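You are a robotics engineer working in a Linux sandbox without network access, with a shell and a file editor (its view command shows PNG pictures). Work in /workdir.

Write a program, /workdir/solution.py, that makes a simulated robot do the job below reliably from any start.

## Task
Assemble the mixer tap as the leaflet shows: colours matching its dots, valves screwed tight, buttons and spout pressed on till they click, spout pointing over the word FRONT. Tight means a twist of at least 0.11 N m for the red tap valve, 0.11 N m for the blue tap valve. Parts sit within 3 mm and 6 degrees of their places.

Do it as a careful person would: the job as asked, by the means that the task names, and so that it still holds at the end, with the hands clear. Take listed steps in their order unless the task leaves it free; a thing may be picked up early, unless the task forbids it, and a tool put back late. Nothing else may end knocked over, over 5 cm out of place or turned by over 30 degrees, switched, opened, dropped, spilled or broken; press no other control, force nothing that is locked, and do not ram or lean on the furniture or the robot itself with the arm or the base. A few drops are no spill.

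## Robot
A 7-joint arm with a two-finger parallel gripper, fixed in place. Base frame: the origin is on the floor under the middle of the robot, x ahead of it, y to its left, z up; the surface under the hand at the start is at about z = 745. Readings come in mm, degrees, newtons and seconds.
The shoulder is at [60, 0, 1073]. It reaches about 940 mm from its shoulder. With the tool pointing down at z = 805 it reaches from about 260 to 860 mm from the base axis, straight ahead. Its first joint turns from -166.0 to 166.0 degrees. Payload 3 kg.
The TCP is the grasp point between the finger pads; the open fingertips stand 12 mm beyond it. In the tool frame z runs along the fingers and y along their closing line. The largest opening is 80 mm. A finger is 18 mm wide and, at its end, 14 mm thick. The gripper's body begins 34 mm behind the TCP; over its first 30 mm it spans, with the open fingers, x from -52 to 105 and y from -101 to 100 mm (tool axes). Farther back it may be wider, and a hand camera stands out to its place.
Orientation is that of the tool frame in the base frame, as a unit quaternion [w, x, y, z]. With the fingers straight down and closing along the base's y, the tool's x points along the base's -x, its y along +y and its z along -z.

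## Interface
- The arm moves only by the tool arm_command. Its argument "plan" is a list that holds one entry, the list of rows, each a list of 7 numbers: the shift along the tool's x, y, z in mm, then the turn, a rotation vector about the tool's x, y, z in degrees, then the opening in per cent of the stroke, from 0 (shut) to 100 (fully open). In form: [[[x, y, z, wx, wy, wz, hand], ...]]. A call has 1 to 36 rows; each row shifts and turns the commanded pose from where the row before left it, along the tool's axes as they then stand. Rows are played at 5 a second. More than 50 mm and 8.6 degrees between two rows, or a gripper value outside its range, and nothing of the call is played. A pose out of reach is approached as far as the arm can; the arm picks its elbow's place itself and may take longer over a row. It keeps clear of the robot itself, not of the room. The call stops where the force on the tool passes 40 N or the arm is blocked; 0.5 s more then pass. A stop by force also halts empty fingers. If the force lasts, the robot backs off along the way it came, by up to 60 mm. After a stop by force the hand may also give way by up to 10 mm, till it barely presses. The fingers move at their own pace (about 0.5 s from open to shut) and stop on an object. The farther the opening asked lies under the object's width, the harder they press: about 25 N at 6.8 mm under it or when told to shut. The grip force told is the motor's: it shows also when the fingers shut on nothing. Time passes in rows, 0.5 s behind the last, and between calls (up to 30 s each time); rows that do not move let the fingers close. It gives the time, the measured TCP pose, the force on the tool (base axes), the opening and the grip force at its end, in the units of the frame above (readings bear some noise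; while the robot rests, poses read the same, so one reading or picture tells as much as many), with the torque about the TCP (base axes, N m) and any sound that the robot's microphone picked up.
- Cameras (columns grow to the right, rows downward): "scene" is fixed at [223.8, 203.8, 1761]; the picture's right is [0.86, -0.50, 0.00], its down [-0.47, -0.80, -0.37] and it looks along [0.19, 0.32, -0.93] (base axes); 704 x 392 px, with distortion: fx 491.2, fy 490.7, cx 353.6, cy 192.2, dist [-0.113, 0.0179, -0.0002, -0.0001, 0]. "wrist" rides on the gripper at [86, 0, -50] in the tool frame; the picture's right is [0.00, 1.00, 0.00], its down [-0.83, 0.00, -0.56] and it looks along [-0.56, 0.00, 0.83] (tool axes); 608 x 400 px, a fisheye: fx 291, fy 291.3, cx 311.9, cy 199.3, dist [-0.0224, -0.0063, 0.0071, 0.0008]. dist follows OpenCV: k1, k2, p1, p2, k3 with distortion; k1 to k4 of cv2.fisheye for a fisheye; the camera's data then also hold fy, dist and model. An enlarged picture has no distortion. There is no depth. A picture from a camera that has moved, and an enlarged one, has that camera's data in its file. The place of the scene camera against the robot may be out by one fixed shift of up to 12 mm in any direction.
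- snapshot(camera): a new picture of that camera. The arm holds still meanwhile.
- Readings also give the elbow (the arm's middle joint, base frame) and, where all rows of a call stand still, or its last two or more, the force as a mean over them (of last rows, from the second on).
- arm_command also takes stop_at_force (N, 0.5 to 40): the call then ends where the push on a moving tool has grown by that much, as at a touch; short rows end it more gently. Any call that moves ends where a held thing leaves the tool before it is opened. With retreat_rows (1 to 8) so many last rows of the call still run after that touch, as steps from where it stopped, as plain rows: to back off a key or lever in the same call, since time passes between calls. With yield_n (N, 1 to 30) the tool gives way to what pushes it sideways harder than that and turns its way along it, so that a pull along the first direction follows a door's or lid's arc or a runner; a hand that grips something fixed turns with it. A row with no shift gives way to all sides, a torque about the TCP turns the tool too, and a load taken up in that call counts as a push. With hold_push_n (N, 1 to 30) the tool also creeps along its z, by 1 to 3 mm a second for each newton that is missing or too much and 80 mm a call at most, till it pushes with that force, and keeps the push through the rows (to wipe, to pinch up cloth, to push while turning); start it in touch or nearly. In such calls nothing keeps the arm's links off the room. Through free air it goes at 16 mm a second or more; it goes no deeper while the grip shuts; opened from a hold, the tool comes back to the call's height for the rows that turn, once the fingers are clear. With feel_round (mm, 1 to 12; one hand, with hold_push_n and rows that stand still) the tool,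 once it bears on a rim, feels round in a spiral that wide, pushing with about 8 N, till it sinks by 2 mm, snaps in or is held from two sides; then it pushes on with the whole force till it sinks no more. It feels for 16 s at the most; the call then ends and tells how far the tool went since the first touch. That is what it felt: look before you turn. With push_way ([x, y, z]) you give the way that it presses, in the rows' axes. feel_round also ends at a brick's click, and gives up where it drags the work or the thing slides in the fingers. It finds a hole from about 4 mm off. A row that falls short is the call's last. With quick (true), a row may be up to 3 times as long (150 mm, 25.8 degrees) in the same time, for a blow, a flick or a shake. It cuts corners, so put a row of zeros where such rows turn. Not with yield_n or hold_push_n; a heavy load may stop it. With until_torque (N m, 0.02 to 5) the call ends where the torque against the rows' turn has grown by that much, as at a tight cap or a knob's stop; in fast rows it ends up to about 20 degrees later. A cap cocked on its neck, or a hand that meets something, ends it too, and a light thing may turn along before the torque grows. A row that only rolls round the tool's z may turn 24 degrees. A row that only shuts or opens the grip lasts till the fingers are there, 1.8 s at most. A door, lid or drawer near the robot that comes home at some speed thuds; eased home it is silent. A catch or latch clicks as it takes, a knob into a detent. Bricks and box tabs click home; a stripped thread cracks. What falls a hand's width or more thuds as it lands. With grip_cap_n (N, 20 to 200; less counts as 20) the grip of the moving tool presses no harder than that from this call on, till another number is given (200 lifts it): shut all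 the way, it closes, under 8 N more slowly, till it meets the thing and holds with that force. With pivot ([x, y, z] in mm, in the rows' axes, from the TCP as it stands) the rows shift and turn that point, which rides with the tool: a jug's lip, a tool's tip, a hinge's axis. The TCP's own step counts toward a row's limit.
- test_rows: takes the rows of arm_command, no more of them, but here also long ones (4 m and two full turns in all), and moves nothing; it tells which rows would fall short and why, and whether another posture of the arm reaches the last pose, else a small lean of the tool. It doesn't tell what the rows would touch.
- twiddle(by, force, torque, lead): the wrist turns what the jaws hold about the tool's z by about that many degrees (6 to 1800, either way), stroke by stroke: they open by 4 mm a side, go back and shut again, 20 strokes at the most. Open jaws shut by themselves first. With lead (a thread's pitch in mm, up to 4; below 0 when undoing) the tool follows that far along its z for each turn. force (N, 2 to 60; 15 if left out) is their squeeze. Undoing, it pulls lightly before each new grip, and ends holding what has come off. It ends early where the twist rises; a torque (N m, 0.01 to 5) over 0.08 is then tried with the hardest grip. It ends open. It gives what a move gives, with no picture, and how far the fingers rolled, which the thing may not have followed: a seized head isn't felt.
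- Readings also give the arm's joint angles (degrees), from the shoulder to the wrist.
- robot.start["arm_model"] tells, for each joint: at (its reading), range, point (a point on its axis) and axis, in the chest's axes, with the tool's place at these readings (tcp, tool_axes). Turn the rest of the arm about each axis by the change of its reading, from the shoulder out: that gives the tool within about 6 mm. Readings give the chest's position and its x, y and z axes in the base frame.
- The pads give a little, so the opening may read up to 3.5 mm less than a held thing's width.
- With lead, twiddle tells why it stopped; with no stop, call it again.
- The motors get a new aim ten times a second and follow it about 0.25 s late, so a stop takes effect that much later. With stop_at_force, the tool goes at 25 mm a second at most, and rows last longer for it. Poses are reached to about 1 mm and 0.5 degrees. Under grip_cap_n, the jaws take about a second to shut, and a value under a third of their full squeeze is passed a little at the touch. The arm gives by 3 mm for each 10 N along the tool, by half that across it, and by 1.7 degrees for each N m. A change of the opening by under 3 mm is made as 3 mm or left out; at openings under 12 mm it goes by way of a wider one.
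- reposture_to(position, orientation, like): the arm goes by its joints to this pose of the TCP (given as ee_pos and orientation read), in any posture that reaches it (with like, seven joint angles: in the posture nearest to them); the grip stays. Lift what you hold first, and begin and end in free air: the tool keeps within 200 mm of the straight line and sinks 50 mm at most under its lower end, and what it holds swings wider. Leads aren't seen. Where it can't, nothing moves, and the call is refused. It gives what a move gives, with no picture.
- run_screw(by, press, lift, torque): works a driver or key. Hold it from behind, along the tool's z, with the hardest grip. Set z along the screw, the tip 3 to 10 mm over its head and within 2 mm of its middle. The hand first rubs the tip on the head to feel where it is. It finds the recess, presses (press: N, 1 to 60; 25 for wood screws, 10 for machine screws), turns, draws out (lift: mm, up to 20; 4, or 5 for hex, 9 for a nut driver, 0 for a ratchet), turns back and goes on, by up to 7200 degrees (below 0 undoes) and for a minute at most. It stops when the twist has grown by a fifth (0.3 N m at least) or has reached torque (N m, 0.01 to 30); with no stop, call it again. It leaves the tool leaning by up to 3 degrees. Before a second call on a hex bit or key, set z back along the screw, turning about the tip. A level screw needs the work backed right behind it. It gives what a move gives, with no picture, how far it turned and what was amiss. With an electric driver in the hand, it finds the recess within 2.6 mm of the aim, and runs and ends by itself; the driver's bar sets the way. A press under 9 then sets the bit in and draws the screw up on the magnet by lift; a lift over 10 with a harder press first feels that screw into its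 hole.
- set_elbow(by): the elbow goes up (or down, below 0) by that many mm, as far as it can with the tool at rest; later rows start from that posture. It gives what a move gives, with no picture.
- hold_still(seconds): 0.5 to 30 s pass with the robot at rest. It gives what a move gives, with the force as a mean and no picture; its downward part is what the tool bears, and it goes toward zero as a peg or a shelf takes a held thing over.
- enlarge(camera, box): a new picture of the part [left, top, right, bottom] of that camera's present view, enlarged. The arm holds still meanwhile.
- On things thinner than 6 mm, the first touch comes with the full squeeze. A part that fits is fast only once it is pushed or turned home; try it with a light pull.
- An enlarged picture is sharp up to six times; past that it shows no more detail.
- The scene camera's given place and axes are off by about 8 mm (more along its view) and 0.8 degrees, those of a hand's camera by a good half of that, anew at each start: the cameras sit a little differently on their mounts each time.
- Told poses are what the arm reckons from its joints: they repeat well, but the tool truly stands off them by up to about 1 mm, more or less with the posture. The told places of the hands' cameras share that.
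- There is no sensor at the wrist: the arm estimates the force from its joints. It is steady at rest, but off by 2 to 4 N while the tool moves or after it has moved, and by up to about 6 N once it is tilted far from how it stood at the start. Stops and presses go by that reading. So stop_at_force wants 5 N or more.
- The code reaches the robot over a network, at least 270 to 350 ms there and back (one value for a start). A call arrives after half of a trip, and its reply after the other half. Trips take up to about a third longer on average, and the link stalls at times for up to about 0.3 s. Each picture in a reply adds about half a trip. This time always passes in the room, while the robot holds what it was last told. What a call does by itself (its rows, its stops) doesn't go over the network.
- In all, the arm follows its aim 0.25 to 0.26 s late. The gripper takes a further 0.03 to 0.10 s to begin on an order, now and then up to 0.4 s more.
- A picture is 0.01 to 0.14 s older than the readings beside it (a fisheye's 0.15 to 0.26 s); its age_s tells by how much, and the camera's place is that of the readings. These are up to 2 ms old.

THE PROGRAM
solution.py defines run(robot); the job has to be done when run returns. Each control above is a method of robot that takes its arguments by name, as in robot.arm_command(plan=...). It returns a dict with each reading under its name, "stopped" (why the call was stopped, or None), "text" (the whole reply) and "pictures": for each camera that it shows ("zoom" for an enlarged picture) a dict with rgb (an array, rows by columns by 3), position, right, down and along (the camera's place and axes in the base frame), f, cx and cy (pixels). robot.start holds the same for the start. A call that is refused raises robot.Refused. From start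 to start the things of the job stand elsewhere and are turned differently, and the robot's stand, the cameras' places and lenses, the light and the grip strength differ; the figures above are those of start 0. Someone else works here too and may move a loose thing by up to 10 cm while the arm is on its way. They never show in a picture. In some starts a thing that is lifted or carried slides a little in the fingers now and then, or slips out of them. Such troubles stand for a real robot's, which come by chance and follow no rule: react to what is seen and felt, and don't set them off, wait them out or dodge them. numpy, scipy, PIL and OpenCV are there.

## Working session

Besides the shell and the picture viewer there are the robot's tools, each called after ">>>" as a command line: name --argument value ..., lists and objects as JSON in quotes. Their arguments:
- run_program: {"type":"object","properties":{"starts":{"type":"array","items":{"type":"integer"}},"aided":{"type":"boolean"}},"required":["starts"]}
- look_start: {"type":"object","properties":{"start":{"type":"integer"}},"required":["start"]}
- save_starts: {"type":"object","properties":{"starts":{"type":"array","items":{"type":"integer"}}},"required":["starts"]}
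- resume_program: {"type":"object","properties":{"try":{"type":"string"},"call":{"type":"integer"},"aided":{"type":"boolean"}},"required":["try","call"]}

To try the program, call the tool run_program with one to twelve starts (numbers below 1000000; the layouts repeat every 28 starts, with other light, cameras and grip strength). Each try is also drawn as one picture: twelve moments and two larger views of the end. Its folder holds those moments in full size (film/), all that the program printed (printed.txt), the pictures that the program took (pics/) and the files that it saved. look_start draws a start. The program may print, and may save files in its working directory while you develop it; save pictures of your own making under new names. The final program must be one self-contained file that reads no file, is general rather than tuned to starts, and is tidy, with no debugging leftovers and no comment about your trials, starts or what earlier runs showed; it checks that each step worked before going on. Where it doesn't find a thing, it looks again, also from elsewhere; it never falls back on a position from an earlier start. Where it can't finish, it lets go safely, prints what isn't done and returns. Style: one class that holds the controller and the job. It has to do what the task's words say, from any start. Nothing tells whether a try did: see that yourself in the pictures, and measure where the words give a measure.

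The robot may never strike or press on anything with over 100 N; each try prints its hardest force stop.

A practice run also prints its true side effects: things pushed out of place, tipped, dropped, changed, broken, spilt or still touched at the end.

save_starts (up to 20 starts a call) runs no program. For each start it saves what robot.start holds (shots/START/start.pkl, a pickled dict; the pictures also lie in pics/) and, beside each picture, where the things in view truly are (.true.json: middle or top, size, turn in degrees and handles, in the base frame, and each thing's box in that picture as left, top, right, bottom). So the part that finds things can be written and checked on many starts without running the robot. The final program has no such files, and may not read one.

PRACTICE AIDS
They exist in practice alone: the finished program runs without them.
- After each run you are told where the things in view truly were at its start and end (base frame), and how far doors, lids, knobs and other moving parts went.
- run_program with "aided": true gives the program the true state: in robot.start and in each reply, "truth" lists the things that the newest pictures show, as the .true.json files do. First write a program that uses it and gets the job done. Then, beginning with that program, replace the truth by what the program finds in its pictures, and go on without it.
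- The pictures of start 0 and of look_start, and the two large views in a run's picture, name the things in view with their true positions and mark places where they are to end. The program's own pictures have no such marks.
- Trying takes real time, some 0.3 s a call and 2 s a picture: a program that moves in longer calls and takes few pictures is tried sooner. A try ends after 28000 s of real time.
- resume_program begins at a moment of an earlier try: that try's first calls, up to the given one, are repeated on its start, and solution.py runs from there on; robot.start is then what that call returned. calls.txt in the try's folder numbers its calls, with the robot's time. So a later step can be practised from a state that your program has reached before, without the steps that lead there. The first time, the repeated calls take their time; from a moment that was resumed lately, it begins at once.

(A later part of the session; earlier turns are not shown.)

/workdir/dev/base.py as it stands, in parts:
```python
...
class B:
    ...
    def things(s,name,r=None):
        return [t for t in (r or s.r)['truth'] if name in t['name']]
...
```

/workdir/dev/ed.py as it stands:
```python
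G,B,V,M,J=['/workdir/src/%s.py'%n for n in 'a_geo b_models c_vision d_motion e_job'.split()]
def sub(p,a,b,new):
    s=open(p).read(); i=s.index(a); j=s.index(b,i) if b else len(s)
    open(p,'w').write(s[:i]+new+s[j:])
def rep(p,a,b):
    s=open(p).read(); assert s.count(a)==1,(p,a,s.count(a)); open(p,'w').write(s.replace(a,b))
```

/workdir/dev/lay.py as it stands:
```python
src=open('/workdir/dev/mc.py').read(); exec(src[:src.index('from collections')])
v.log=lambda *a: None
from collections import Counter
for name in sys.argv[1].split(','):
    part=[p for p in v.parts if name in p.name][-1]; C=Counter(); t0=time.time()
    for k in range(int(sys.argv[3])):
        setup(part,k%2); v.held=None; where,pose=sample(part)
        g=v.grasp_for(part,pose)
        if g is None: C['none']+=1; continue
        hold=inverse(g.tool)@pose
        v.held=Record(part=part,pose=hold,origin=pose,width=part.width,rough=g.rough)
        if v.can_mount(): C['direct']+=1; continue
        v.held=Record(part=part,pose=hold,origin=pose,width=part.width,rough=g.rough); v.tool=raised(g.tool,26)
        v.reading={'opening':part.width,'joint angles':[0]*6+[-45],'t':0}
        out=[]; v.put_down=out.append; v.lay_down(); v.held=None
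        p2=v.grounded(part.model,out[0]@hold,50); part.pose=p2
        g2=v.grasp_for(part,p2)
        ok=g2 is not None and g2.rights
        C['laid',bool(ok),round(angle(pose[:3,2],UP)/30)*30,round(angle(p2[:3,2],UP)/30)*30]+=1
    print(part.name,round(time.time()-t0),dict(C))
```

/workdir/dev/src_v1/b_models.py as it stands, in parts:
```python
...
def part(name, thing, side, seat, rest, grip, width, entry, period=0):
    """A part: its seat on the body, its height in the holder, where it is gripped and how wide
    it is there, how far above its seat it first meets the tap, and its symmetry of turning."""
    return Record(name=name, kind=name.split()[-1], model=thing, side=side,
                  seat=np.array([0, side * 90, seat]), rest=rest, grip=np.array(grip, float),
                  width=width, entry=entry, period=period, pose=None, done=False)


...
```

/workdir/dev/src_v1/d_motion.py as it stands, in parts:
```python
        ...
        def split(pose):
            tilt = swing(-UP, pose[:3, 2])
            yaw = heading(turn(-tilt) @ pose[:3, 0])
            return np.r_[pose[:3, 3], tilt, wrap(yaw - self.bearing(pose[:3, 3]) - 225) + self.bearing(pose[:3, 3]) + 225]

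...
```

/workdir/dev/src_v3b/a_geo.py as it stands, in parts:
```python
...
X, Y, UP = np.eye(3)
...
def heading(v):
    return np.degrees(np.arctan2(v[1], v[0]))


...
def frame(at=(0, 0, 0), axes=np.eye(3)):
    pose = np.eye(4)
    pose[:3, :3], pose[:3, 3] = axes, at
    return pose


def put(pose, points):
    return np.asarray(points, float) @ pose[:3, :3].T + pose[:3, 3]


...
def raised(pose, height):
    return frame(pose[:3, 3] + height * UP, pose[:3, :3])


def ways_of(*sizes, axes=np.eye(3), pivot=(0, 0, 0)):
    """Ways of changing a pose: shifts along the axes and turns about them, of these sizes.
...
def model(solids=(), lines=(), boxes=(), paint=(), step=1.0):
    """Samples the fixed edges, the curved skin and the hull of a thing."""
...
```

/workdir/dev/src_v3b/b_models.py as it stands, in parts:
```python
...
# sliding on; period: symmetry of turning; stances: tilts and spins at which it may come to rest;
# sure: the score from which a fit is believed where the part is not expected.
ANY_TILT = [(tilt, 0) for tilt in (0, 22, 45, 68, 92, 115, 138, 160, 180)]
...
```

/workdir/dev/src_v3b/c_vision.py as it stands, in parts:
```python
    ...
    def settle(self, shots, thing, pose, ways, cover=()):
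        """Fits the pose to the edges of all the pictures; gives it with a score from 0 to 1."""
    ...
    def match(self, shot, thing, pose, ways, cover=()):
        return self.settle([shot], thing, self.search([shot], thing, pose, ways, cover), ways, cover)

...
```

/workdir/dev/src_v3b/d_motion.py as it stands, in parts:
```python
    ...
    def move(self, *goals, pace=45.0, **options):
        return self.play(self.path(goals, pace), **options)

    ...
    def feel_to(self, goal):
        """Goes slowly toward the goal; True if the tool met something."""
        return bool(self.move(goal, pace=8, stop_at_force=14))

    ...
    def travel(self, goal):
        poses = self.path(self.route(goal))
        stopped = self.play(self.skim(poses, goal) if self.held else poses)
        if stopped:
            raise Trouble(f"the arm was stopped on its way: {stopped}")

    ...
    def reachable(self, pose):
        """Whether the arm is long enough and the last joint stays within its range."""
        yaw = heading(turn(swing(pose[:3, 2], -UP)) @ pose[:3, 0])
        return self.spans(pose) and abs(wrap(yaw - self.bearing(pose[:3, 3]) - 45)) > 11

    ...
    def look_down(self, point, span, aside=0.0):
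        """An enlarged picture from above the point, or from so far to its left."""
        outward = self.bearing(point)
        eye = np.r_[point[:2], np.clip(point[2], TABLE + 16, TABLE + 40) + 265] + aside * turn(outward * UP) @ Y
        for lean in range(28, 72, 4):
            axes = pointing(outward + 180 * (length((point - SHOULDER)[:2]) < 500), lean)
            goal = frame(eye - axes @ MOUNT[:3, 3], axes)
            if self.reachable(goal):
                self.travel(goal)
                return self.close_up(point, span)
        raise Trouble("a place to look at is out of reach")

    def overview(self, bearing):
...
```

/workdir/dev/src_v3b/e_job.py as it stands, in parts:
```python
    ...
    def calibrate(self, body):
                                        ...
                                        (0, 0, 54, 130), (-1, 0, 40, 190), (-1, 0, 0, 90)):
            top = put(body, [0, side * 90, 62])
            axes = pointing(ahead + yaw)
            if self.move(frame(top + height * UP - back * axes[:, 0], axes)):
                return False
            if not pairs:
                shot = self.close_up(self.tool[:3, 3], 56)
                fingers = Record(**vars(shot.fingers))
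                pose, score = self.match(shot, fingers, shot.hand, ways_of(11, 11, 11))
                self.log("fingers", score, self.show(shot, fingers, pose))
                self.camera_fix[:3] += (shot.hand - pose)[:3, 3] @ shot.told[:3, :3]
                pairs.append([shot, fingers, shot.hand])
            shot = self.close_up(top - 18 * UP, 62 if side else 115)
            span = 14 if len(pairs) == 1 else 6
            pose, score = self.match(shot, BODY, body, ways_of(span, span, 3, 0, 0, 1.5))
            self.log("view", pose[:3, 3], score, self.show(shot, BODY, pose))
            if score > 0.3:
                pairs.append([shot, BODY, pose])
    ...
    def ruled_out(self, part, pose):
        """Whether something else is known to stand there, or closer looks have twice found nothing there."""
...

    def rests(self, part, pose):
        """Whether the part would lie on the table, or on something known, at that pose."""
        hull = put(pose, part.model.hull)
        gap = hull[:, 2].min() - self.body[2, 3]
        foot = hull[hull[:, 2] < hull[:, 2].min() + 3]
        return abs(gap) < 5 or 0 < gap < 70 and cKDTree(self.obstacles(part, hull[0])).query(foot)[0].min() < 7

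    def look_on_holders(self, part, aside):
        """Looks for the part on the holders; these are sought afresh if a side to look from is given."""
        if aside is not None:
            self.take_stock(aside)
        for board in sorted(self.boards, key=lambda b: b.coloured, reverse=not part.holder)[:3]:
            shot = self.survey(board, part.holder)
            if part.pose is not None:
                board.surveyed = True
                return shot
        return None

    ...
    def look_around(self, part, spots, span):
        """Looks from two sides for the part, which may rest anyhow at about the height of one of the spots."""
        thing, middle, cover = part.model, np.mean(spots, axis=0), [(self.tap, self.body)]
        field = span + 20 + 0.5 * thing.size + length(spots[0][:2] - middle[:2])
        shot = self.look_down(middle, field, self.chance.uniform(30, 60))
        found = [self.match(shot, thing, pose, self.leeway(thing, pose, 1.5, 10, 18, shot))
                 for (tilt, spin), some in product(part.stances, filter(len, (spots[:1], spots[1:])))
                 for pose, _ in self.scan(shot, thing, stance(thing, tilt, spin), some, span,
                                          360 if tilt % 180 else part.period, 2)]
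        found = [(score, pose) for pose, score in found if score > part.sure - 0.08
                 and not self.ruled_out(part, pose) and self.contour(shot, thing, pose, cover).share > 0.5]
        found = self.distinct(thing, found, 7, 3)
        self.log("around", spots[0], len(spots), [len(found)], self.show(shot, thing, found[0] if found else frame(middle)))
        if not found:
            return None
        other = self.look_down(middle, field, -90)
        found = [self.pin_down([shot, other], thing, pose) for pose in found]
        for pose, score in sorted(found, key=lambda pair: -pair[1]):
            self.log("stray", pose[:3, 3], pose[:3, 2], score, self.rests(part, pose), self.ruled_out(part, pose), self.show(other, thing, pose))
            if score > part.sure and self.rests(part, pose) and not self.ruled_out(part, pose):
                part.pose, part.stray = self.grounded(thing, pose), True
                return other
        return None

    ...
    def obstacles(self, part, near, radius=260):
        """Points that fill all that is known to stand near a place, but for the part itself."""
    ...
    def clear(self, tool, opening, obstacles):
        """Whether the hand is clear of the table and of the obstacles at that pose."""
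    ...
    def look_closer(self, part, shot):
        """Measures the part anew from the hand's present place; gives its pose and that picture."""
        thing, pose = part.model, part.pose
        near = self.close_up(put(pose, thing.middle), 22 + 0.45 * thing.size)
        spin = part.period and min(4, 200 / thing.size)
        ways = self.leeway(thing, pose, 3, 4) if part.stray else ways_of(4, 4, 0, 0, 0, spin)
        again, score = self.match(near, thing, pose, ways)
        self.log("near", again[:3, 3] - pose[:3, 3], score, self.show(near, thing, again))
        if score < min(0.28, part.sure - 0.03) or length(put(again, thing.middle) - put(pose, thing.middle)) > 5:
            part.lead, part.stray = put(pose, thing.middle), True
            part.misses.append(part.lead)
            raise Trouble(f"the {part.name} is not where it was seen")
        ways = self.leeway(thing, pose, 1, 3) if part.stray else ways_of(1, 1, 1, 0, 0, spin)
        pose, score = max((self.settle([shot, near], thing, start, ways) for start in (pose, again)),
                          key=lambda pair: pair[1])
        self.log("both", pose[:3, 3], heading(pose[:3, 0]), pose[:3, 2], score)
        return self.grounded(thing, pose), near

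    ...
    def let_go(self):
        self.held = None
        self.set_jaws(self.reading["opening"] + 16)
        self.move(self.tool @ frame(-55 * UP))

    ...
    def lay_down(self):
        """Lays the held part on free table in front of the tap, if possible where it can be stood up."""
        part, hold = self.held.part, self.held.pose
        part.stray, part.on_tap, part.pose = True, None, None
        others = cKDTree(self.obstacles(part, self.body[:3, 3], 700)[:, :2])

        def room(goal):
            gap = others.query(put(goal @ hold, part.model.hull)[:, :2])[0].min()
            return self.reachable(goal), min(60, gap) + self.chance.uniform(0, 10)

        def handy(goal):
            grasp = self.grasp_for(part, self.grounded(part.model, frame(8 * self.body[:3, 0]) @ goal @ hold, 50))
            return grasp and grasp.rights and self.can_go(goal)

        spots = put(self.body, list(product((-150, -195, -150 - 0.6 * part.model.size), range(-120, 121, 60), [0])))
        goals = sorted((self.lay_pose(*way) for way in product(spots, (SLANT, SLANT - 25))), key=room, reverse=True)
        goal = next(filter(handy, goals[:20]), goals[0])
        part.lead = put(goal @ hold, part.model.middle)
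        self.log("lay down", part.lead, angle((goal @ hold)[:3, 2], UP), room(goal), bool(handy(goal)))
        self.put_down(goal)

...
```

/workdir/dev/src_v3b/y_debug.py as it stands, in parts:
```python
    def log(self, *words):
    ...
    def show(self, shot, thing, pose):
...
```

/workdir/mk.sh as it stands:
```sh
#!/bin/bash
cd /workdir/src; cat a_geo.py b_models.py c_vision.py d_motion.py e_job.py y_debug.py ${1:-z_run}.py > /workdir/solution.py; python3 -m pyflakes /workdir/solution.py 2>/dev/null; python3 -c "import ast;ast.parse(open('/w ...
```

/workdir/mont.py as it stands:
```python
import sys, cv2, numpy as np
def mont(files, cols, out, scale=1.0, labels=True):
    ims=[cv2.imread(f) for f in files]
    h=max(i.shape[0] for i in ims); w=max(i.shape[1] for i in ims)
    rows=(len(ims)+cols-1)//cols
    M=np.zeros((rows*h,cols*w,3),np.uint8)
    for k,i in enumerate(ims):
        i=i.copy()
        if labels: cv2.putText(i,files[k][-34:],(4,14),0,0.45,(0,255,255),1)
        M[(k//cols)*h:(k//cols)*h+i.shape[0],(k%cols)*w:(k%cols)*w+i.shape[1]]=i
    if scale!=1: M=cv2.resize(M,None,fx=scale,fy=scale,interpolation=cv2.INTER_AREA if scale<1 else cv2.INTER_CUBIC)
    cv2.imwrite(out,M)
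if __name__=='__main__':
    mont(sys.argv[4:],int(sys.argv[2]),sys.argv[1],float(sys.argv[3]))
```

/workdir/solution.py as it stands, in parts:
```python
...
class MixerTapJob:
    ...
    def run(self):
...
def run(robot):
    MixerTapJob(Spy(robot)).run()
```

```bash
cd /workdir; sed -n 292,304p runs/029_start104/log.txt | cut -c1-330; awk '{ if ($0 ~ / 14[34][0-9]\.[0-9]/) print }' runs/029_start104/calls.txt | cut -c1-250 | head -30; head -5 runs/029_start104/calls.txt | cut -c1-200
```

```text
1430.1 width 20.1 lean 49.0 yaw -127.84 
1433.4 test every row is in reach
1433.4 test every row is in reach
1433.4 test every row is in reach
1433.4 test every row is in reach
1433.4 lay down [311.64, 417.67, 759.24] 19.23 [np.True_, 66.6] True
       !! 1444.6 arm_command stopped in row 10: the force on the tool passed its limit at 40 N (the readings are from after the stop); the commanded pose is no [317.8, 415.7, 767.4] [1.8, 0.1, -0.1] 15.0 [13.9, 35.5, 36.5, 132.0, -1.4, 28.4, -115.9]
1453.0 around [311.64, 417.67, 749.0] 1 [7] v123
1462.7 stray [303.96, 419.61, 745.17] [-0.01, -0.02, 1.0] 0.53 True False v124
1462.7 test every row is in reach
1478.8 near [-0.25, -0.21, -0.75] 0.6 v125
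1478.8 both [304.08, 419.67, 745.75] 0.02 [-0.01, -0.0, 1.0] 0.53
1478.8 test every row is in reach
450 1430.1 s arm_command
451 1432.3 s arm_command
452 1433.4 s arm_command
453 1433.9 s test_rows
454 1434.3 s test_rows
455 1434.7 s test_rows
456 1435.1 s test_rows
457 1441.2 s arm_command
458 1444.6 s arm_command
459 1445.8 s arm_command
460 1447.1 s arm_command
1 2.8 s arm_command
2 3.1 s snapshot
3 6.6 s arm_command
4 7.0 s enlarge
5 7.8 s enlarge
```

```bash
cd /workdir; sed -n 95,125p runs/029_start106/log.txt | cut -c1-250; sed -n 142,184p runs/029_start106/log.txt | grep -v "test every" | cut -c1-250
```

```text
       !! 518.6 arm_command stopped in row 34: the held thing left the tool; the commanded pose is now the measured one [560.7, 244.1, 851.4] [-0.5, -0.1, 0.3] 0.0 [19.4, 21.6, 6.4, 125.8, -4.2, 32.9, -192.9]
 518.6 TROUBLE the blue side's shroud slipped out of the fingers
 527.6 stock [-0.81, -1.48, 0.0] -0.37 0.48 v053
 527.6 boards [[[827.39, 245.9, 771.55], 0], [[317.33, 687.03, 771.55], 2]]
 527.6 changes 0 [[24.76, [562.35, 245.44]], [13.72, [900.52, 325.32]], [19.32, [276.32, 731.14]], [24.66, [277.83, 777.8]]]
 535.6 around [562.35, 245.44, 749.55] 1 [3] v054
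 548.5 stray [556.0, 245.47, 743.02] [0.05, -0.01, 1.0] 0.33 True False v055
 548.5 stray [555.99, 245.46, 742.72] [0.05, -0.0, 1.0] 0.33 True False v056
 548.5 stray [556.0, 245.46, 742.65] [0.05, -0.0, 1.0] 0.33 True False v057
 554.1 around [900.52, 325.32, 749.55] 2 [7] v058
 574.7 stray [886.03, 365.13, 770.75] [-0.69, -0.68, -0.25] 0.4 True False v059
 574.7 TROUBLE the hand can't get at the blue side's shroud
 582.3 around [876.66, 356.02, 749.0] 2 [7] v060
 602.0 stray [910.62, 409.54, 806.13] [-0.7, -0.68, -0.21] 0.35 False False v061
 602.0 stray [900.93, 397.43, 805.94] [0.4, -0.89, 0.19] 0.32 False False v062
 602.0 stray [869.59, 376.98, 781.14] [-0.71, -0.7, -0.07] 0.3 True False v063
 602.0 stray [881.48, 366.38, 768.34] [-0.71, -0.7, -0.07] 0.3 True False v064
 602.0 stray [876.71, 369.88, 780.87] [-0.71, -0.7, -0.08] 0.28 True False v065
 602.0 stray [866.66, 386.16, 721.76] [-0.71, -0.7, -0.08] 0.21 False False v066
 602.0 stray [894.65, 387.21, 790.0] [0.47, 0.8, 0.38] 0.17 False False v067
 613.0 stock [-1.06, -1.77, 0.0] -0.1 0.48 v068
 613.0 boards [[[826.06, 247.58, 771.55], 0], [[316.84, 686.69, 771.55], 2]]
 613.0 changes 0 [[24.98, [562.35, 245.44]], [25.15, [277.83, 777.8]], [19.18, [276.32, 731.14]], [9.32, [149.84, 447.15]]]
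 620.8 around [562.35, 245.44, 749.55] 1 [3] v069
 632.0 stray [556.02, 245.63, 744.88] [0.02, 0.01, 1.0] 0.39 True False v070
 632.0 test every row is in reach
 641.7 near [0.83, 0.18, -0.29] 0.56 v071
 641.7 both [556.73, 245.77, 745.43] 158.47 [-0.0, -0.0, 1.0] 0.52
 641.7 test every row is in reach
 647.9 width 33.0 lean 0.0 yaw -18.55 
 656.2 held [0.18, -0.16, 23.52] was [0.06, -0.04, 23.0] [-0.2, 0.17, 0.0] 0.64 v072
       !! 731.6 arm_command stopped in row 36: the held thing left the tool; the commanded pose is now the measured one [525.8, 446.3, 896.3] [0.4, 0.1, -0.7] 0.0 [8.9, 35.7, 39.0, 104.1, -28.1, 50.4, -163.8]
 731.6 TROUBLE the red side's handle slipped out of the fingers
 739.1 target [0.18, 0.02, 0.0] 0.49 v081
 739.1 seat [-0.63, -1.03, -3.63] [0.42, -1.31, -6.42] 0.14 v082 v083
 739.1 seat [2.21, 1.26, -11.47] [10.76, 3.92, -1.4] 0.14 v084 v085
 746.6 stock [-0.47, -1.6, 0.0] -0.07 0.48 v086
 746.6 boards [[[826.54, 245.69, 771.55], 0], [[317.5, 685.41, 771.55], 2]]
 746.6 changes 0 [[30.81, [532.79, 388.29]], [21.7, [829.28, 161.37]]]
 754.8 around [532.79, 388.29, 749.55] 2 [7] v087
 776.7 stray [526.64, 387.24, 750.04] [0.01, -0.39, 0.92] 0.44 True False v088
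 791.6 near [-1.18, -0.9, -1.7] 0.47 v089
 791.6 both [526.6, 387.21, 750.61] -39.13 [0.01, -0.38, 0.92] 0.43
 798.0 width 40.7 lean 0.0 yaw -4.88 rough
 801.3 lay down [384.92, 351.13, 758.28] 22.55 [np.True_, 64.65] False
 832.0 around [384.92, 351.13, 749.0] 1 [7] v090
 844.7 stray [389.06, 351.69, 745.81] [-0.02, 0.02, 1.0] 0.39 True False v091
 864.3 near [-0.94, 0.39, -0.7] 0.53 v092
 864.3 both [388.89, 351.94, 745.6] -35.14 [-0.02, 0.0, 1.0] 0.47
 870.9 width 57.4 lean 0.0 yaw -80.01 
```

```bash
cd /workdir; python3 mont.py pics/m1.png 4 0.6 runs/029_start106/v054.jpg runs/029_start106/v055.jpg runs/029_start106/v058.jpg runs/029_start106/v059.jpg runs/029_start106/v070.jpg runs/029_start106/v088.jpg runs/029_start104/v123.jpg runs/029_start104/v124.jpg; cat dev/strays.py
```

```text
exec(open('/workdir/src/t.py').read())
import re,ast
cases=[]
for run in sorted(os.listdir(R)):
    if run[:3] not in('024','025','026','027'): continue
    L=open(R+run+'/log.txt').read().splitlines(); done=[]; seen=set()
    for i,l in enumerate(L):
        if ' DONE ' in l: done.append(re.search(r'DONE (.*) \d+ MB',l).group(1))
        m=re.search(r'around (\[.*?\]) (\d) \[.*?\] v(\d+)',l)
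        if not m or i+1>=len(L) or ' stray ' not in L[i+1]: continue
        name='spout' if run[:3]=='025' else [p.name for p in v.parts if p.name not in done][0]
        if name=='spout' : continue
        spot=np.array(ast.literal_eval(m.group(1))); n1=int(m.group(3)); n2=int(re.search(r' v(\d+)',L[i+1]).group(1))
        tr=pickle.load(open(R+run+'/v%03d.pkl'%n1,'rb'))['truth'] or []
        c=[t for t in tr if t['name'].endswith(PT[name].kind) and length((np.array(t['centre'])-spot)[:2])<45 and t['centre'][2]<800 and ('red' in t['name'])>=('red' in name and PT[name].kind in('valve','button')) and ('blue' in t['name'])>=('blue' in name and PT[name].kind in('valve','button'))]
        if not c: continue
        key=tuple(c[0]['centre'])
        if key in seen and not(run=='027_start14' and n1<200 and key[0]==494): continue
        seen.add(key); cases.append((run,name,list(done),spot,int(m.group(2)),n1,n2,c[0]))
k,K=int(sys.argv[1]),int(sys.argv[2])
for run,name,done,spot,n,n1,n2,t in cases[k::K]:
    part=PT[name]; thing=part.model
    shot,_=lr(run,n1); other,_=lr(run,n2); v.ahead=heading(v.body[:3,0]); v.tap=BODY
    for p in v.parts:
        p.done=p.name in done
        if p.done: v.tap=joined(v.tap,p.model,frame([0,p.side*90,p.seat]))
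    eye=SHOULDER+turn(v.bearing(v.body[:3,3])*UP)@[404,0,65]
    spots=[spot+(eye-spot)*r/(eye-spot)[2] for r in (0,24,48,72)[:n]]
    it=iter([shot,other]); v.look_down=lambda *a: next(it); v.log=lambda *a:None; v.show=lambda *a:None
    v.rests=lambda part,pose: put(pose,thing.hull)[:,2].min()<777; t0=time.time(); part.pose=None
    got=v.look_around(part,spots,22+0.3*thing.size)
    err=length(put(part.pose,thing.middle)-t['centre']) if got else -1; part.pose=None
    print('OK ' if 0<=err<5 else 'BAD',run,n1,name,n,t['tilt'],round(err,1),round(time.time()-t0),flush=True)
```

View /workdir/pics/m1.png

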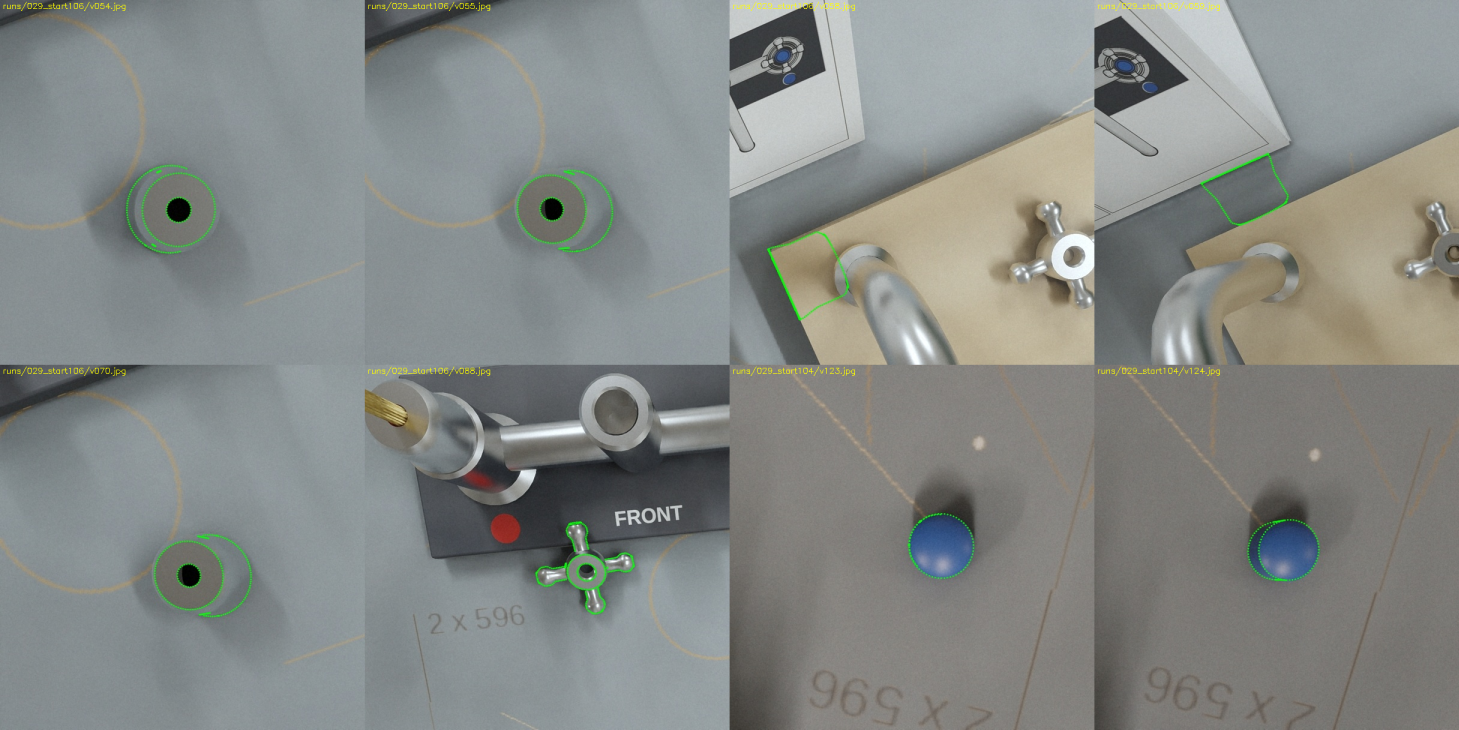

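```bash
cd /workdir; cat > /tmp/e.py <<'EOF'
exec(open('/workdir/dev/ed.py').read())
sub(J,'    def rests(self, part, pose):','    def look_on_holders','''    def credible(self, part, pose, score):
        """Whether a fit is good enough, with the part lying on the table or on something known."""
        hull = put(pose, part.model.hull)
        height = hull[:, 2].min() - self.body[2, 3]
        gaps = cKDTree(self.obstacles(part, hull[0])).query(hull)[0]
        rests = abs(height) < 5 or 0 < height < 70 and gaps[hull[:, 2] < hull[:, 2].min() + 3].min() < 7
        return rests and score > part.sure - 0.08 * (gaps.min() > 20) and not self.ruled_out(part, pose)

''')
rep(J,'score, self.rests(part, pose), self.ruled_out(part, pose), self.show','score, self.credible(part, pose, score), self.show')
rep(J,'if score > part.sure and self.rests(part, pose) and not self.ruled_out(part, pose):','if self.credible(part, pose, score):')
rep(J,'if score > part.sure - 0.08\n','if score > part.sure - 0.09\n')
rep(B,'# sure: the score from which a fit is believed where the part is not expected.','# sure: the score from which a fit is believed among other things.')
rep(J,'''        self.travel(goal)
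        self.feel_to(goal)
        self.let_go()''','''        self.travel(goal)
        if not self.feel_to(raised(goal, 12)):
            self.move(goal, pace=2.5, stop_at_force=11)
        self.let_go()''')
rep(J,'''        others = cKDTree(self.obstacles(part, self.body[:3, 3], 700)[:, :2])

        def room(goal):
            gap = others.query(put(goal @ hold, part.model.hull)[:, :2])[0].min()
            return self.reachable(goal), min(60, gap) + self.chance.uniform(0, 10)
''','''        obstacles = self.obstacles(part, self.body[:3, 3], 700)
        others = cKDTree(obstacles[:, :2])

        def room(goal):
            gap = others.query(put(goal @ hold, part.model.hull)[:, :2])[0].min()
            free = self.clear(frame(8 * self.body[:3, 0] + 2 * UP) @ goal, self.held.width + 16, obstacles)
            return self.reachable(goal), free, min(60, gap) + self.chance.uniform(0, 10)
''')
EOF
python3 /tmp/e.py; ./mk.sh z_dbg; python3 dev/lint.py
cd src; sed -i 's/v.log=lambda \*a: None/LG=[]; v.log=lambda *a: LG.append(a)/; s/C\[.laid.,bool(ok),/C["laid",bool(ok),bool(LG[-1][3][1]),LG[-1][4],/' ../dev/lay.py; time python3 ../dev/lay.py spout,valve,shroud,handle,button 0 24
```

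```text
unknown self. set()
unused methods set()
unused attrs set()
undefined set()
unused top set()
long lines [1533, 1537, 1551, 1552]
spout 2 {('laid', True, True, True, 90, 90): 18, 'direct': 6}
blue valve 12 {('laid', True, True, True, 90, 90): 20, ('laid', True, False, True, 90, 90): 3, 'direct': 1}
blue side's shroud 8 {'none': 2, ('laid', True, True, True, 90, 30): 4, ('laid', True, True, True, 90, 90): 7, ('laid', True, True, True, 180, 180): 2, 'direct': 6, ('laid', True, True, True, 180, 120): 3}
blue side's handle 4 {('laid', True, True, True, 0, 0): 10, 'direct': 14}
blue button 20 {('laid', True, True, True, 90, 90): 14, 'direct': 3, ('laid', True, True, True, 0, 0): 1, ('laid', True, True, True, 90, 30): 2, 'none': 4}
real	0m47.032s
user	0m47.119s
sys	0m0.068s
```

```bash
cd /workdir; cat > final.py <<'EOF'
import ast
src=''.join(open('/workdir/src/%s.py'%f).read() for f in 'a_geo b_models c_vision d_motion e_job'.split())
tree=ast.parse(src); drop=set()
for n in ast.walk(tree):
    if isinstance(n,ast.Expr) and isinstance(n.value,ast.Call) and isinstance(n.value.func,ast.Attribute) and n.value.func.attr=='log' and getattr(n.value.func.value,'id','')=='self':
        drop|=set(range(n.lineno,n.end_lineno+1))
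out=''.join(l for i,l in enumerate(src.splitlines(True),1) if i not in drop)
out=out.rstrip('\n')+'\n\n\ndef run(robot):\n    MixerTapJob(robot).run()\n'
open('/workdir/solution.py','w').write(out)
tree=ast.parse(out)
for f in ast.walk(tree):
    if isinstance(f,ast.FunctionDef):
        st={n.id for n in ast.walk(f) if isinstance(n,ast.Name) and isinstance(n.ctx,ast.Store)}|{a.arg for a in f.args.args}
        ld={n.id for n in ast.walk(f) if isinstance(n,ast.Name) and isinstance(n.ctx,ast.Load)}
        if st-ld-{'_'}: print('unused in',f.name,st-ld-{'_'})
print(len(out.splitlines()),'lines; longest',max(map(len,out.splitlines())),'; log/show left:',out.count('self.log'),out.count('self.show'))
EOF
python3 final.py; python3 dev/lint.py; grep -n "open(\|truth\|pickle" solution.py; awk 'length>120' solution.py
```

```text
1487 lines; longest 118 ; log/show left: 0 0
unknown self. set()
unused methods set()
unused attrs set()
undefined set()
unused top set()
long lines []
```

```bash
cd /workdir; for r in runs/01[789]_* runs/02[0-3]_*; do echo $r $(grep -c "slipped" $r/printed.txt); done | awk '$2>0'; cat > /tmp/e.py <<'EOF'
exec(open('/workdir/dev/ed.py').read())
rep(J,'''                pose, score = self.match(shot, fingers, shot.hand, ways_of(11, 11, 11))
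                self.log("fingers", score, self.show(shot, fingers, pose))''','''                pose, _ = self.match(shot, fingers, shot.hand, ways_of(11, 11, 11))
                self.log("fingers", _, self.show(shot, fingers, pose))''')
rep(J,'''        pose, score = max((self.settle([shot, near], thing, start, ways) for start in (pose, again)),
                          key=lambda pair: pair[1])
        self.log("both", pose[:3, 3], heading(pose[:3, 0]), pose[:3, 2], score)''','''        pose, _ = max((self.settle([shot, near], thing, start, ways) for start in (pose, again)),
                      key=lambda pair: pair[1])
        self.log("both", pose[:3, 3], heading(pose[:3, 0]), pose[:3, 2], _)''')
EOF
python3 /tmp/e.py; ./mk.sh z_dbg
```

```text
runs/021_start15 1
runs/023_start15 1
runs/023_start4 3
runs/023_start5 1
```

>>> run_program --starts '[4,15,106,112,113,114,115,116]'

```text
start 4: the program ran to its end; ended at 892 s after 285 calls; force stops 0; side effects: none; picture: runs/030_start4/film.png
truly, at the start (base frame, mm): tap shroud middle [256.0, 707.0, 784.0], turned -45.0 degrees; cross handle middle [714.0, 205.0, 781.0], turned -45.0 degrees; tap shroud middle [199.0, 764.0, 784.0], turned -45.0 degrees; cross handle middle [781.0, 272.0, 781.0], turned -45.0 degrees; red tap valve middle [210.0, 661.0, 788.0], turned -45.0 degrees; red index button middle [242.0, 806.0, 778.0], turned -45.0 degrees; blue tap valve middle [153.0, 718.0, 788.0], turned -45.0 degrees; blue index button middle [298.0, 749.0, 778.0], turned -45.0 degrees; tap spout middle [689.0, 314.0, 819.0], turned -45.0 degrees
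truly, at the end (base frame, mm): tap shroud middle [439.0, 502.0, 820.0], turned -75.0 degrees; cross handle middle [439.0, 502.0, 842.0], turned 45.0 degrees; tap shroud middle [566.0, 375.0, 820.0], turned -83.0 degrees; cross handle middle [566.0, 374.0, 842.0], turned 45.0 degrees; red index button middle [439.0, 502.0, 858.0], turned -77.0 degrees; blue index button middle [566.0, 374.0, 858.0], turned -58.0 degrees; tap spout middle [455.0, 391.0, 862.0], turned -45.0 degrees; tap body middle [502.0, 438.0, 780.0], turned -45.0 degrees; mixer tap leaflet middle [706.0, 638.0, 878.0], turned -37.0 degrees; spout holder middle [725.0, 279.0, 781.0], turned -45.0 degrees
truly, parts that move: vice handle turns from 0 (shut) to 4900 (open) degrees: 0 at the start, 0 to 0 on the way, 0 at the end; vice jaw slides from -2 (shut) to 55 (open) mm: -2 at the start, -2 to -2 on the way, -2 at the end
Trying again: the blue side's shroud slipped out of the fingers.
The tap is assembled.

start 15: the program ran to its end; ended at 1371 s after 428 calls; force stops 0; side effects: none; picture: runs/030_start15/film.png
truly, at the start (base frame, mm): tap shroud middle [743.0, 229.0, 784.0], turned -81.0 degrees; cross handle middle [700.0, -460.0, 781.0], turned -90.0 degrees; tap shroud middle [730.0, 308.0, 784.0], turned -81.0 degrees; cross handle middle [795.0, -460.0, 781.0], turned -90.0 degrees; red tap valve middle [679.0, 219.0, 788.0], turned -81.0 degrees; red index button middle [790.0, 318.0, 778.0], turned -81.0 degrees; blue tap valve middle [666.0, 298.0, 788.0], turned -81.0 degrees; blue index button middle [803.0, 239.0, 778.0], turned -81.0 degrees; tap spout middle [759.0, -365.0, 819.0], turned -90.0 degrees
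truly, at the end (base frame, mm): tap shroud middle [714.0, -55.0, 820.0], turned -99.0 degrees; cross handle middle [715.0, -55.0, 842.0], turned 0.0 degrees; tap shroud middle [714.0, -235.0, 820.0], turned -106.0 degrees; cross handle middle [715.0, -235.0, 842.0], turned 180.0 degrees; red index button middle [715.0, -55.0, 858.0], turned -104.0 degrees; blue index button middle [715.0, -235.0, 858.0], turned -100.0 degrees; tap spout middle [649.0, -145.0, 862.0], turned -90.0 degrees; tap body middle [715.0, -145.0, 780.0], turned -90.0 degrees; mixer tap leaflet middle [983.0, -119.0, 878.0], turned -93.0 degrees; spout holder middle [744.0, -403.0, 781.0], turned -99.0 degrees
truly, parts that move: vice handle turns from 0 (shut) to 4900 (open) degrees: 0 at the start, 0 to 0 on the way, 0 at the end; vice jaw slides from -2 (shut) to 55 (open) mm: -2 at the start, -2 to -2 on the way, -2 at the end
Trying again: the red valve slipped out of the fingers.
Trying again: the blue side's handle slipped out of the fingers.
Trying again: the blue side's handle slipped out of the fingers.
Trying again: the spout slipped out of the fingers.
Trying again: the spout slipped out of the fingers.
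The tap is assembled.

start 106: the program ran to its end; ended at 1248 s after 409 calls; force stops 0; side effects: none; picture: runs/030_start106/film.png
truly, at the start (base frame, mm): tap shroud middle [352.0, 667.0, 784.0], turned -40.0 degrees; cross handle middle [820.0, 170.0, 781.0], turned -45.0 degrees; tap shroud middle [291.0, 718.0, 784.0], turned -40.0 degrees; cross handle middle [887.0, 237.0, 781.0], turned -45.0 degrees; red tap valve middle [310.0, 617.0, 788.0], turned -40.0 degrees; red index button middle [330.0, 764.0, 778.0], turned -40.0 degrees; blue tap valve middle [249.0, 669.0, 788.0], turned -40.0 degrees; blue index button middle [391.0, 712.0, 778.0], turned -40.0 degrees; tap spout middle [795.0, 278.0, 819.0], turned -45.0 degrees
truly, at the end (base frame, mm): tap shroud middle [544.0, 467.0, 820.0], turned -66.0 degrees; cross handle middle [545.0, 467.0, 842.0], turned 45.0 degrees; tap shroud middle [671.0, 339.0, 820.0], turned -67.0 degrees; cross handle middle [671.0, 339.0, 842.0], turned 45.0 degrees; red index button middle [544.0, 467.0, 858.0], turned -66.0 degrees; blue index button middle [672.0, 339.0, 858.0], turned -60.0 degrees; tap spout middle [561.0, 356.0, 862.0], turned -45.0 degrees; tap body middle [608.0, 403.0, 780.0], turned -45.0 degrees; mixer tap leaflet middle [830.0, 566.0, 878.0], turned -46.0 degrees; spout holder middle [812.0, 242.0, 781.0], turned -54.0 degrees
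truly, parts that move: vice handle turns from 0 (shut) to 4900 (open) degrees: 0 at the start, 0 to 0 on the way, 0 at the end; vice jaw slides from -2 (shut) to 55 (open) mm: -2 at the start, -2 to -2 on the way, -2 at the end
Trying again: the red valve slipped out of the fingers.
Trying again: the arm was stopped on its way: out of reach.
Trying again: the red side's shroud is not where it was seen.
Trying again: the red side's shroud slipped out of the fingers.
The tap is assembled.

start 112: the program ran to its end; ended at 818 s after 269 calls; force stops 0; side effects: none; picture: runs/030_start112/film.png
truly, at the start (base frame, mm): tap shroud middle [270.0, 702.0, 784.0], turned -46.0 degrees; cross handle middle [714.0, 205.0, 781.0], turned -45.0 degrees; tap shroud middle [215.0, 760.0, 784.0], turned -46.0 degrees; cross handle middle [781.0, 272.0, 781.0], turned -45.0 degrees; red tap valve middle [224.0, 657.0, 788.0], turned -46.0 degrees; red index button middle [258.0, 802.0, 778.0], turned -46.0 degrees; blue tap valve middle [168.0, 714.0, 788.0], turned -46.0 degrees; blue index button middle [313.0, 744.0, 778.0], turned -46.0 degrees; tap spout middle [689.0, 314.0, 819.0], turned -45.0 degrees; valve holder middle [239.0, 728.0, 758.0], turned -46.0 degrees
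truly, at the end (base frame, mm): tap shroud middle [565.0, 374.0, 820.0], turned -74.0 degrees; cross handle middle [438.0, 502.0, 842.0], turned 45.0 degrees; tap shroud middle [438.0, 502.0, 820.0], turned -80.0 degrees; cross handle middle [566.0, 375.0, 842.0], turned 45.0 degrees; red index button middle [438.0, 502.0, 858.0], turned -77.0 degrees; blue index button middle [565.0, 374.0, 858.0], turned -72.0 degrees; tap spout middle [455.0, 391.0, 862.0], turned -45.0 degrees; tap body middle [502.0, 438.0, 780.0], turned -45.0 degrees; spout holder middle [725.0, 279.0, 781.0], turned -45.0 degrees; mixer tap leaflet middle [625.0, 711.0, 878.0], turned -41.0 degrees
truly, parts that move: vice handle turns from 0 (shut) to 4900 (open) degrees: 0 at the start, 0 to 0 on the way, 0 at the end; vice jaw slides from -2 (shut) to 55 (open) mm: -2 at the start, -2 to -2 on the way, -2 at the end
The tap is assembled.

start 113: the program ran to its end; ended at 2778 s after 593 calls; force stops 1, the hardest at 44 N; side effects: none; picture: runs/030_start113/film.png
truly, at the start (base frame, mm): tap shroud middle [294.0, 686.0, 784.0], turned -38.0 degrees; cross handle middle [782.0, 150.0, 781.0], turned -41.0 degrees; tap shroud middle [232.0, 736.0, 784.0], turned -38.0 degrees; cross handle middle [845.0, 222.0, 781.0], turned -41.0 degrees; red tap valve middle [254.0, 635.0, 788.0], turned -38.0 degrees; red index button middle [269.0, 783.0, 778.0], turned -38.0 degrees; blue tap valve middle [191.0, 685.0, 788.0], turned -38.0 degrees; blue index button middle [332.0, 733.0, 778.0], turned -38.0 degrees; tap spout middle [749.0, 257.0, 819.0], turned -41.0 degrees
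truly, at the end (base frame, mm): tap shroud middle [600.0, 338.0, 820.0], turned -63.0 degrees; cross handle middle [474.0, 466.0, 842.0], turned 44.0 degrees; tap shroud middle [474.0, 467.0, 820.0], turned -61.0 degrees; cross handle middle [600.0, 338.0, 842.0], turned 134.0 degrees; red index button middle [474.0, 466.0, 858.0], turned -61.0 degrees; blue index button middle [600.0, 338.0, 858.0], turned -50.0 degrees; tap spout middle [530.0, 334.0, 860.0], turned -5.0 degrees; mixer tap leaflet middle [665.0, 647.0, 878.0], turned -45.0 degrees; tap body middle [537.0, 402.0, 780.0], turned -45.0 degrees
truly, parts that move: vice handle turns from 0 (shut) to 4900 (open) degrees: 0 at the start, 0 to 0 on the way, 0 at the end; vice jaw slides from -2 (shut) to 55 (open) mm: -2 at the start, -2 to -2 on the way, -2 at the end
Trying again: the red side's handle slipped out of the fingers.
Trying again: the blue side's handle slipped out of the fingers.
Trying again: the spout slipped out of the fingers.
While looking for the spout: the arm was stopped on its way: out of reach.
While looking for the spout: the arm was stopped on its way: out of reach.
While looking for the spout: the arm was stopped on its way: out of reach.
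While looking for the spout: the arm was stopped on its way: out of reach.
While looking for the spout: the arm was stopped on its way: out of reach.
While looking for the spout: the arm was stopped on its way: out of reach.
While looking for the spout: the arm was stopped on its way: out of reach.
Trying again: the spout is not where it was seen.
Trying again: the spout did not come free.
Trying again: the spout did not come free.
Trying again: the spout did not come free.
Trying again: the spout did not come free.
Trying again: the spout is not where it was seen.
Trying again: the spout is not where it was seen.
Trying again: the spout is not where it was seen.
Trying again: the fingers met something beside the spout.
Trying again: the spout is not where it was seen.
Trying again: the spout is not where it was seen.
Trying again: something is in the way to the spout.
Trying again: the spout is not where it was seen.
Trying again: the spout is not where it was seen.
Giving up: the spout could not be fitted.
Not done: spout.

start 114: the program ran to its end; ended at 1074 s after 339 calls; force stops 0; side effects: none; picture: runs/030_start114/film.png
truly, at the start (base frame, mm): tap shroud middle [307.0, 674.0, 784.0], turned -50.0 degrees; cross handle middle [750.0, 170.0, 781.0], turned -45.0 degrees; tap shroud middle [255.0, 735.0, 784.0], turned -50.0 degrees; cross handle middle [817.0, 237.0, 781.0], turned -45.0 degrees; red tap valve middle [257.0, 632.0, 788.0], turned -50.0 degrees; red index button middle [301.0, 774.0, 778.0], turned -50.0 degrees; blue tap valve middle [205.0, 693.0, 788.0], turned -50.0 degrees; blue index button middle [352.0, 713.0, 778.0], turned -50.0 degrees; tap spout middle [724.0, 278.0, 819.0], turned -45.0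 degrees
truly, at the end (base frame, mm): tap shroud middle [474.0, 466.0, 820.0], turned -79.0 degrees; cross handle middle [474.0, 467.0, 842.0], turned 44.0 degrees; tap shroud middle [601.0, 339.0, 820.0], turned -82.0 degrees; cross handle middle [601.0, 340.0, 842.0], turned 44.0 degrees; red index button middle [474.0, 467.0, 858.0], turned -78.0 degrees; blue index button middle [601.0, 339.0, 858.0], turned 27.0 degrees; tap spout middle [491.0, 356.0, 862.0], turned -45.0 degrees; tap body middle [537.0, 403.0, 780.0], turned -45.0 degrees; spout holder middle [759.0, 246.0, 781.0], turned -46.0 degrees; mixer tap leaflet middle [769.0, 592.0, 878.0], turned -39.0 degrees
truly, parts that move: vice handle turns from 0 (shut) to 4900 (open) degrees: 0 at the start, 0 to 0 on the way, 0 at the end; vice jaw slides from -2 (shut) to 55 (open) mm: -2 at the start, -2 to -2 on the way, -2 at the end
Trying again: the red valve slipped out of the fingers.
Trying again: the red side's shroud is not where it was seen.
Trying again: the blue side's shroud slipped out of the fingers.
Trying again: the blue button slipped out of the fingers.
The tap is assembled.

start 115: the program ran to its end; ended at 1292 s after 396 calls; force stops 0; side effects: none; picture: runs/030_start115/film.png
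truly, at the start (base frame, mm): tap shroud middle [323.0, 707.0, 784.0], turned -45.0 degrees; cross handle middle [785.0, 205.0, 781.0], turned -45.0 degrees; tap shroud middle [266.0, 763.0, 784.0], turned -45.0 degrees; cross handle middle [852.0, 272.0, 781.0], turned -45.0 degrees; red tap valve middle [277.0, 661.0, 788.0], turned -45.0 degrees; red index button middle [309.0, 806.0, 778.0], turned -45.0 degrees; blue tap valve middle [220.0, 717.0, 788.0], turned -45.0 degrees; blue index button middle [365.0, 749.0, 778.0], turned -45.0 degrees; tap spout middle [759.0, 314.0, 819.0], turned -45.0 degrees; tap body middle [573.0, 438.0, 780.0], turned -45.0 degrees
truly, at the end (base frame, mm): tap shroud middle [636.0, 375.0, 820.0], turned -69.0 degrees; cross handle middle [510.0, 502.0, 842.0], turned 135.0 degrees; tap shroud middle [509.0, 502.0, 820.0], turned -74.0 degrees; cross handle middle [637.0, 375.0, 842.0], turned 45.0 degrees; red index button middle [509.0, 502.0, 858.0], turned -68.0 degrees; blue index button middle [636.0, 375.0, 858.0], turned -67.0 degrees; tap spout middle [526.0, 391.0, 862.0], turned -45.0 degrees; tap body middle [573.0, 438.0, 780.0], turned -45.0 degrees; mixer tap leaflet middle [824.0, 563.0, 878.0], turned -48.0 degrees; spout holder middle [788.0, 282.0, 781.0], turned -51.0 degrees
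truly, parts that move: vice handle turns from 0 (shut) to 4900 (open) degrees: 0 at the start, 0 to 0 on the way, 0 at the end; vice jaw slides from -2 (shut) to 55 (open) mm: -2 at the start, -2 to -2 on the way, -2 at the end
Trying again: the red side's handle slipped out of the fingers.
Trying again: the red side's handle slipped out of the fingers.
Trying again: the red side's handle is not where it was seen.
Trying again: the spout slipped out of the fingers.
The tap is assembled.

start 116: the program ran to its end; ended at 1152 s after 368 calls; force stops 0; side effects: none; picture: runs/030_start116/film.png
truly, at the start (base frame, mm): tap shroud middle [256.0, 707.0, 784.0], turned -45.0 degrees; cross handle middle [714.0, 205.0, 781.0], turned -45.0 degrees; tap shroud middle [199.0, 764.0, 784.0], turned -45.0 degrees; cross handle middle [781.0, 272.0, 781.0], turned -45.0 degrees; red tap valve middle [210.0, 661.0, 788.0], turned -45.0 degrees; red index button middle [242.0, 806.0, 778.0], turned -45.0 degrees; blue tap valve middle [153.0, 718.0, 788.0], turned -45.0 degrees; blue index button middle [298.0, 749.0, 778.0], turned -45.0 degrees; tap spout middle [689.0, 314.0, 819.0], turned -45.0 degrees; tap body middle [502.0, 438.0, 780.0], turned -45.0 degrees
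truly, at the end (base frame, mm): tap shroud middle [438.0, 502.0, 820.0], turned -75.0 degrees; cross handle middle [439.0, 502.0, 842.0], turned 45.0 degrees; tap shroud middle [565.0, 374.0, 820.0], turned -80.0 degrees; cross handle middle [566.0, 375.0, 842.0], turned 44.0 degrees; red index button middle [438.0, 502.0, 858.0], turned -78.0 degrees; blue index button middle [565.0, 375.0, 858.0], turned -72.0 degrees; tap spout middle [455.0, 392.0, 862.0], turned -45.0 degrees; tap body middle [502.0, 438.0, 780.0], turned -45.0 degrees; mixer tap leaflet middle [706.0, 638.0, 878.0], turned -37.0 degrees; spout holder middle [725.0, 279.0, 781.0], turned -45.0 degrees
truly, parts that move: vice handle turns from 0 (shut) to 4900 (open) degrees: 0 at the start, 0 to 0 on the way, 0 at the end; vice jaw slides from -2 (shut) to 55 (open) mm: -2 at the start, -2 to -2 on the way, -2 at the end
Trying again: the spout could not be lined up.
Trying again: the spout could not be lined up.
Trying again: the spout is not where it was seen.
The tap is assembled.
```

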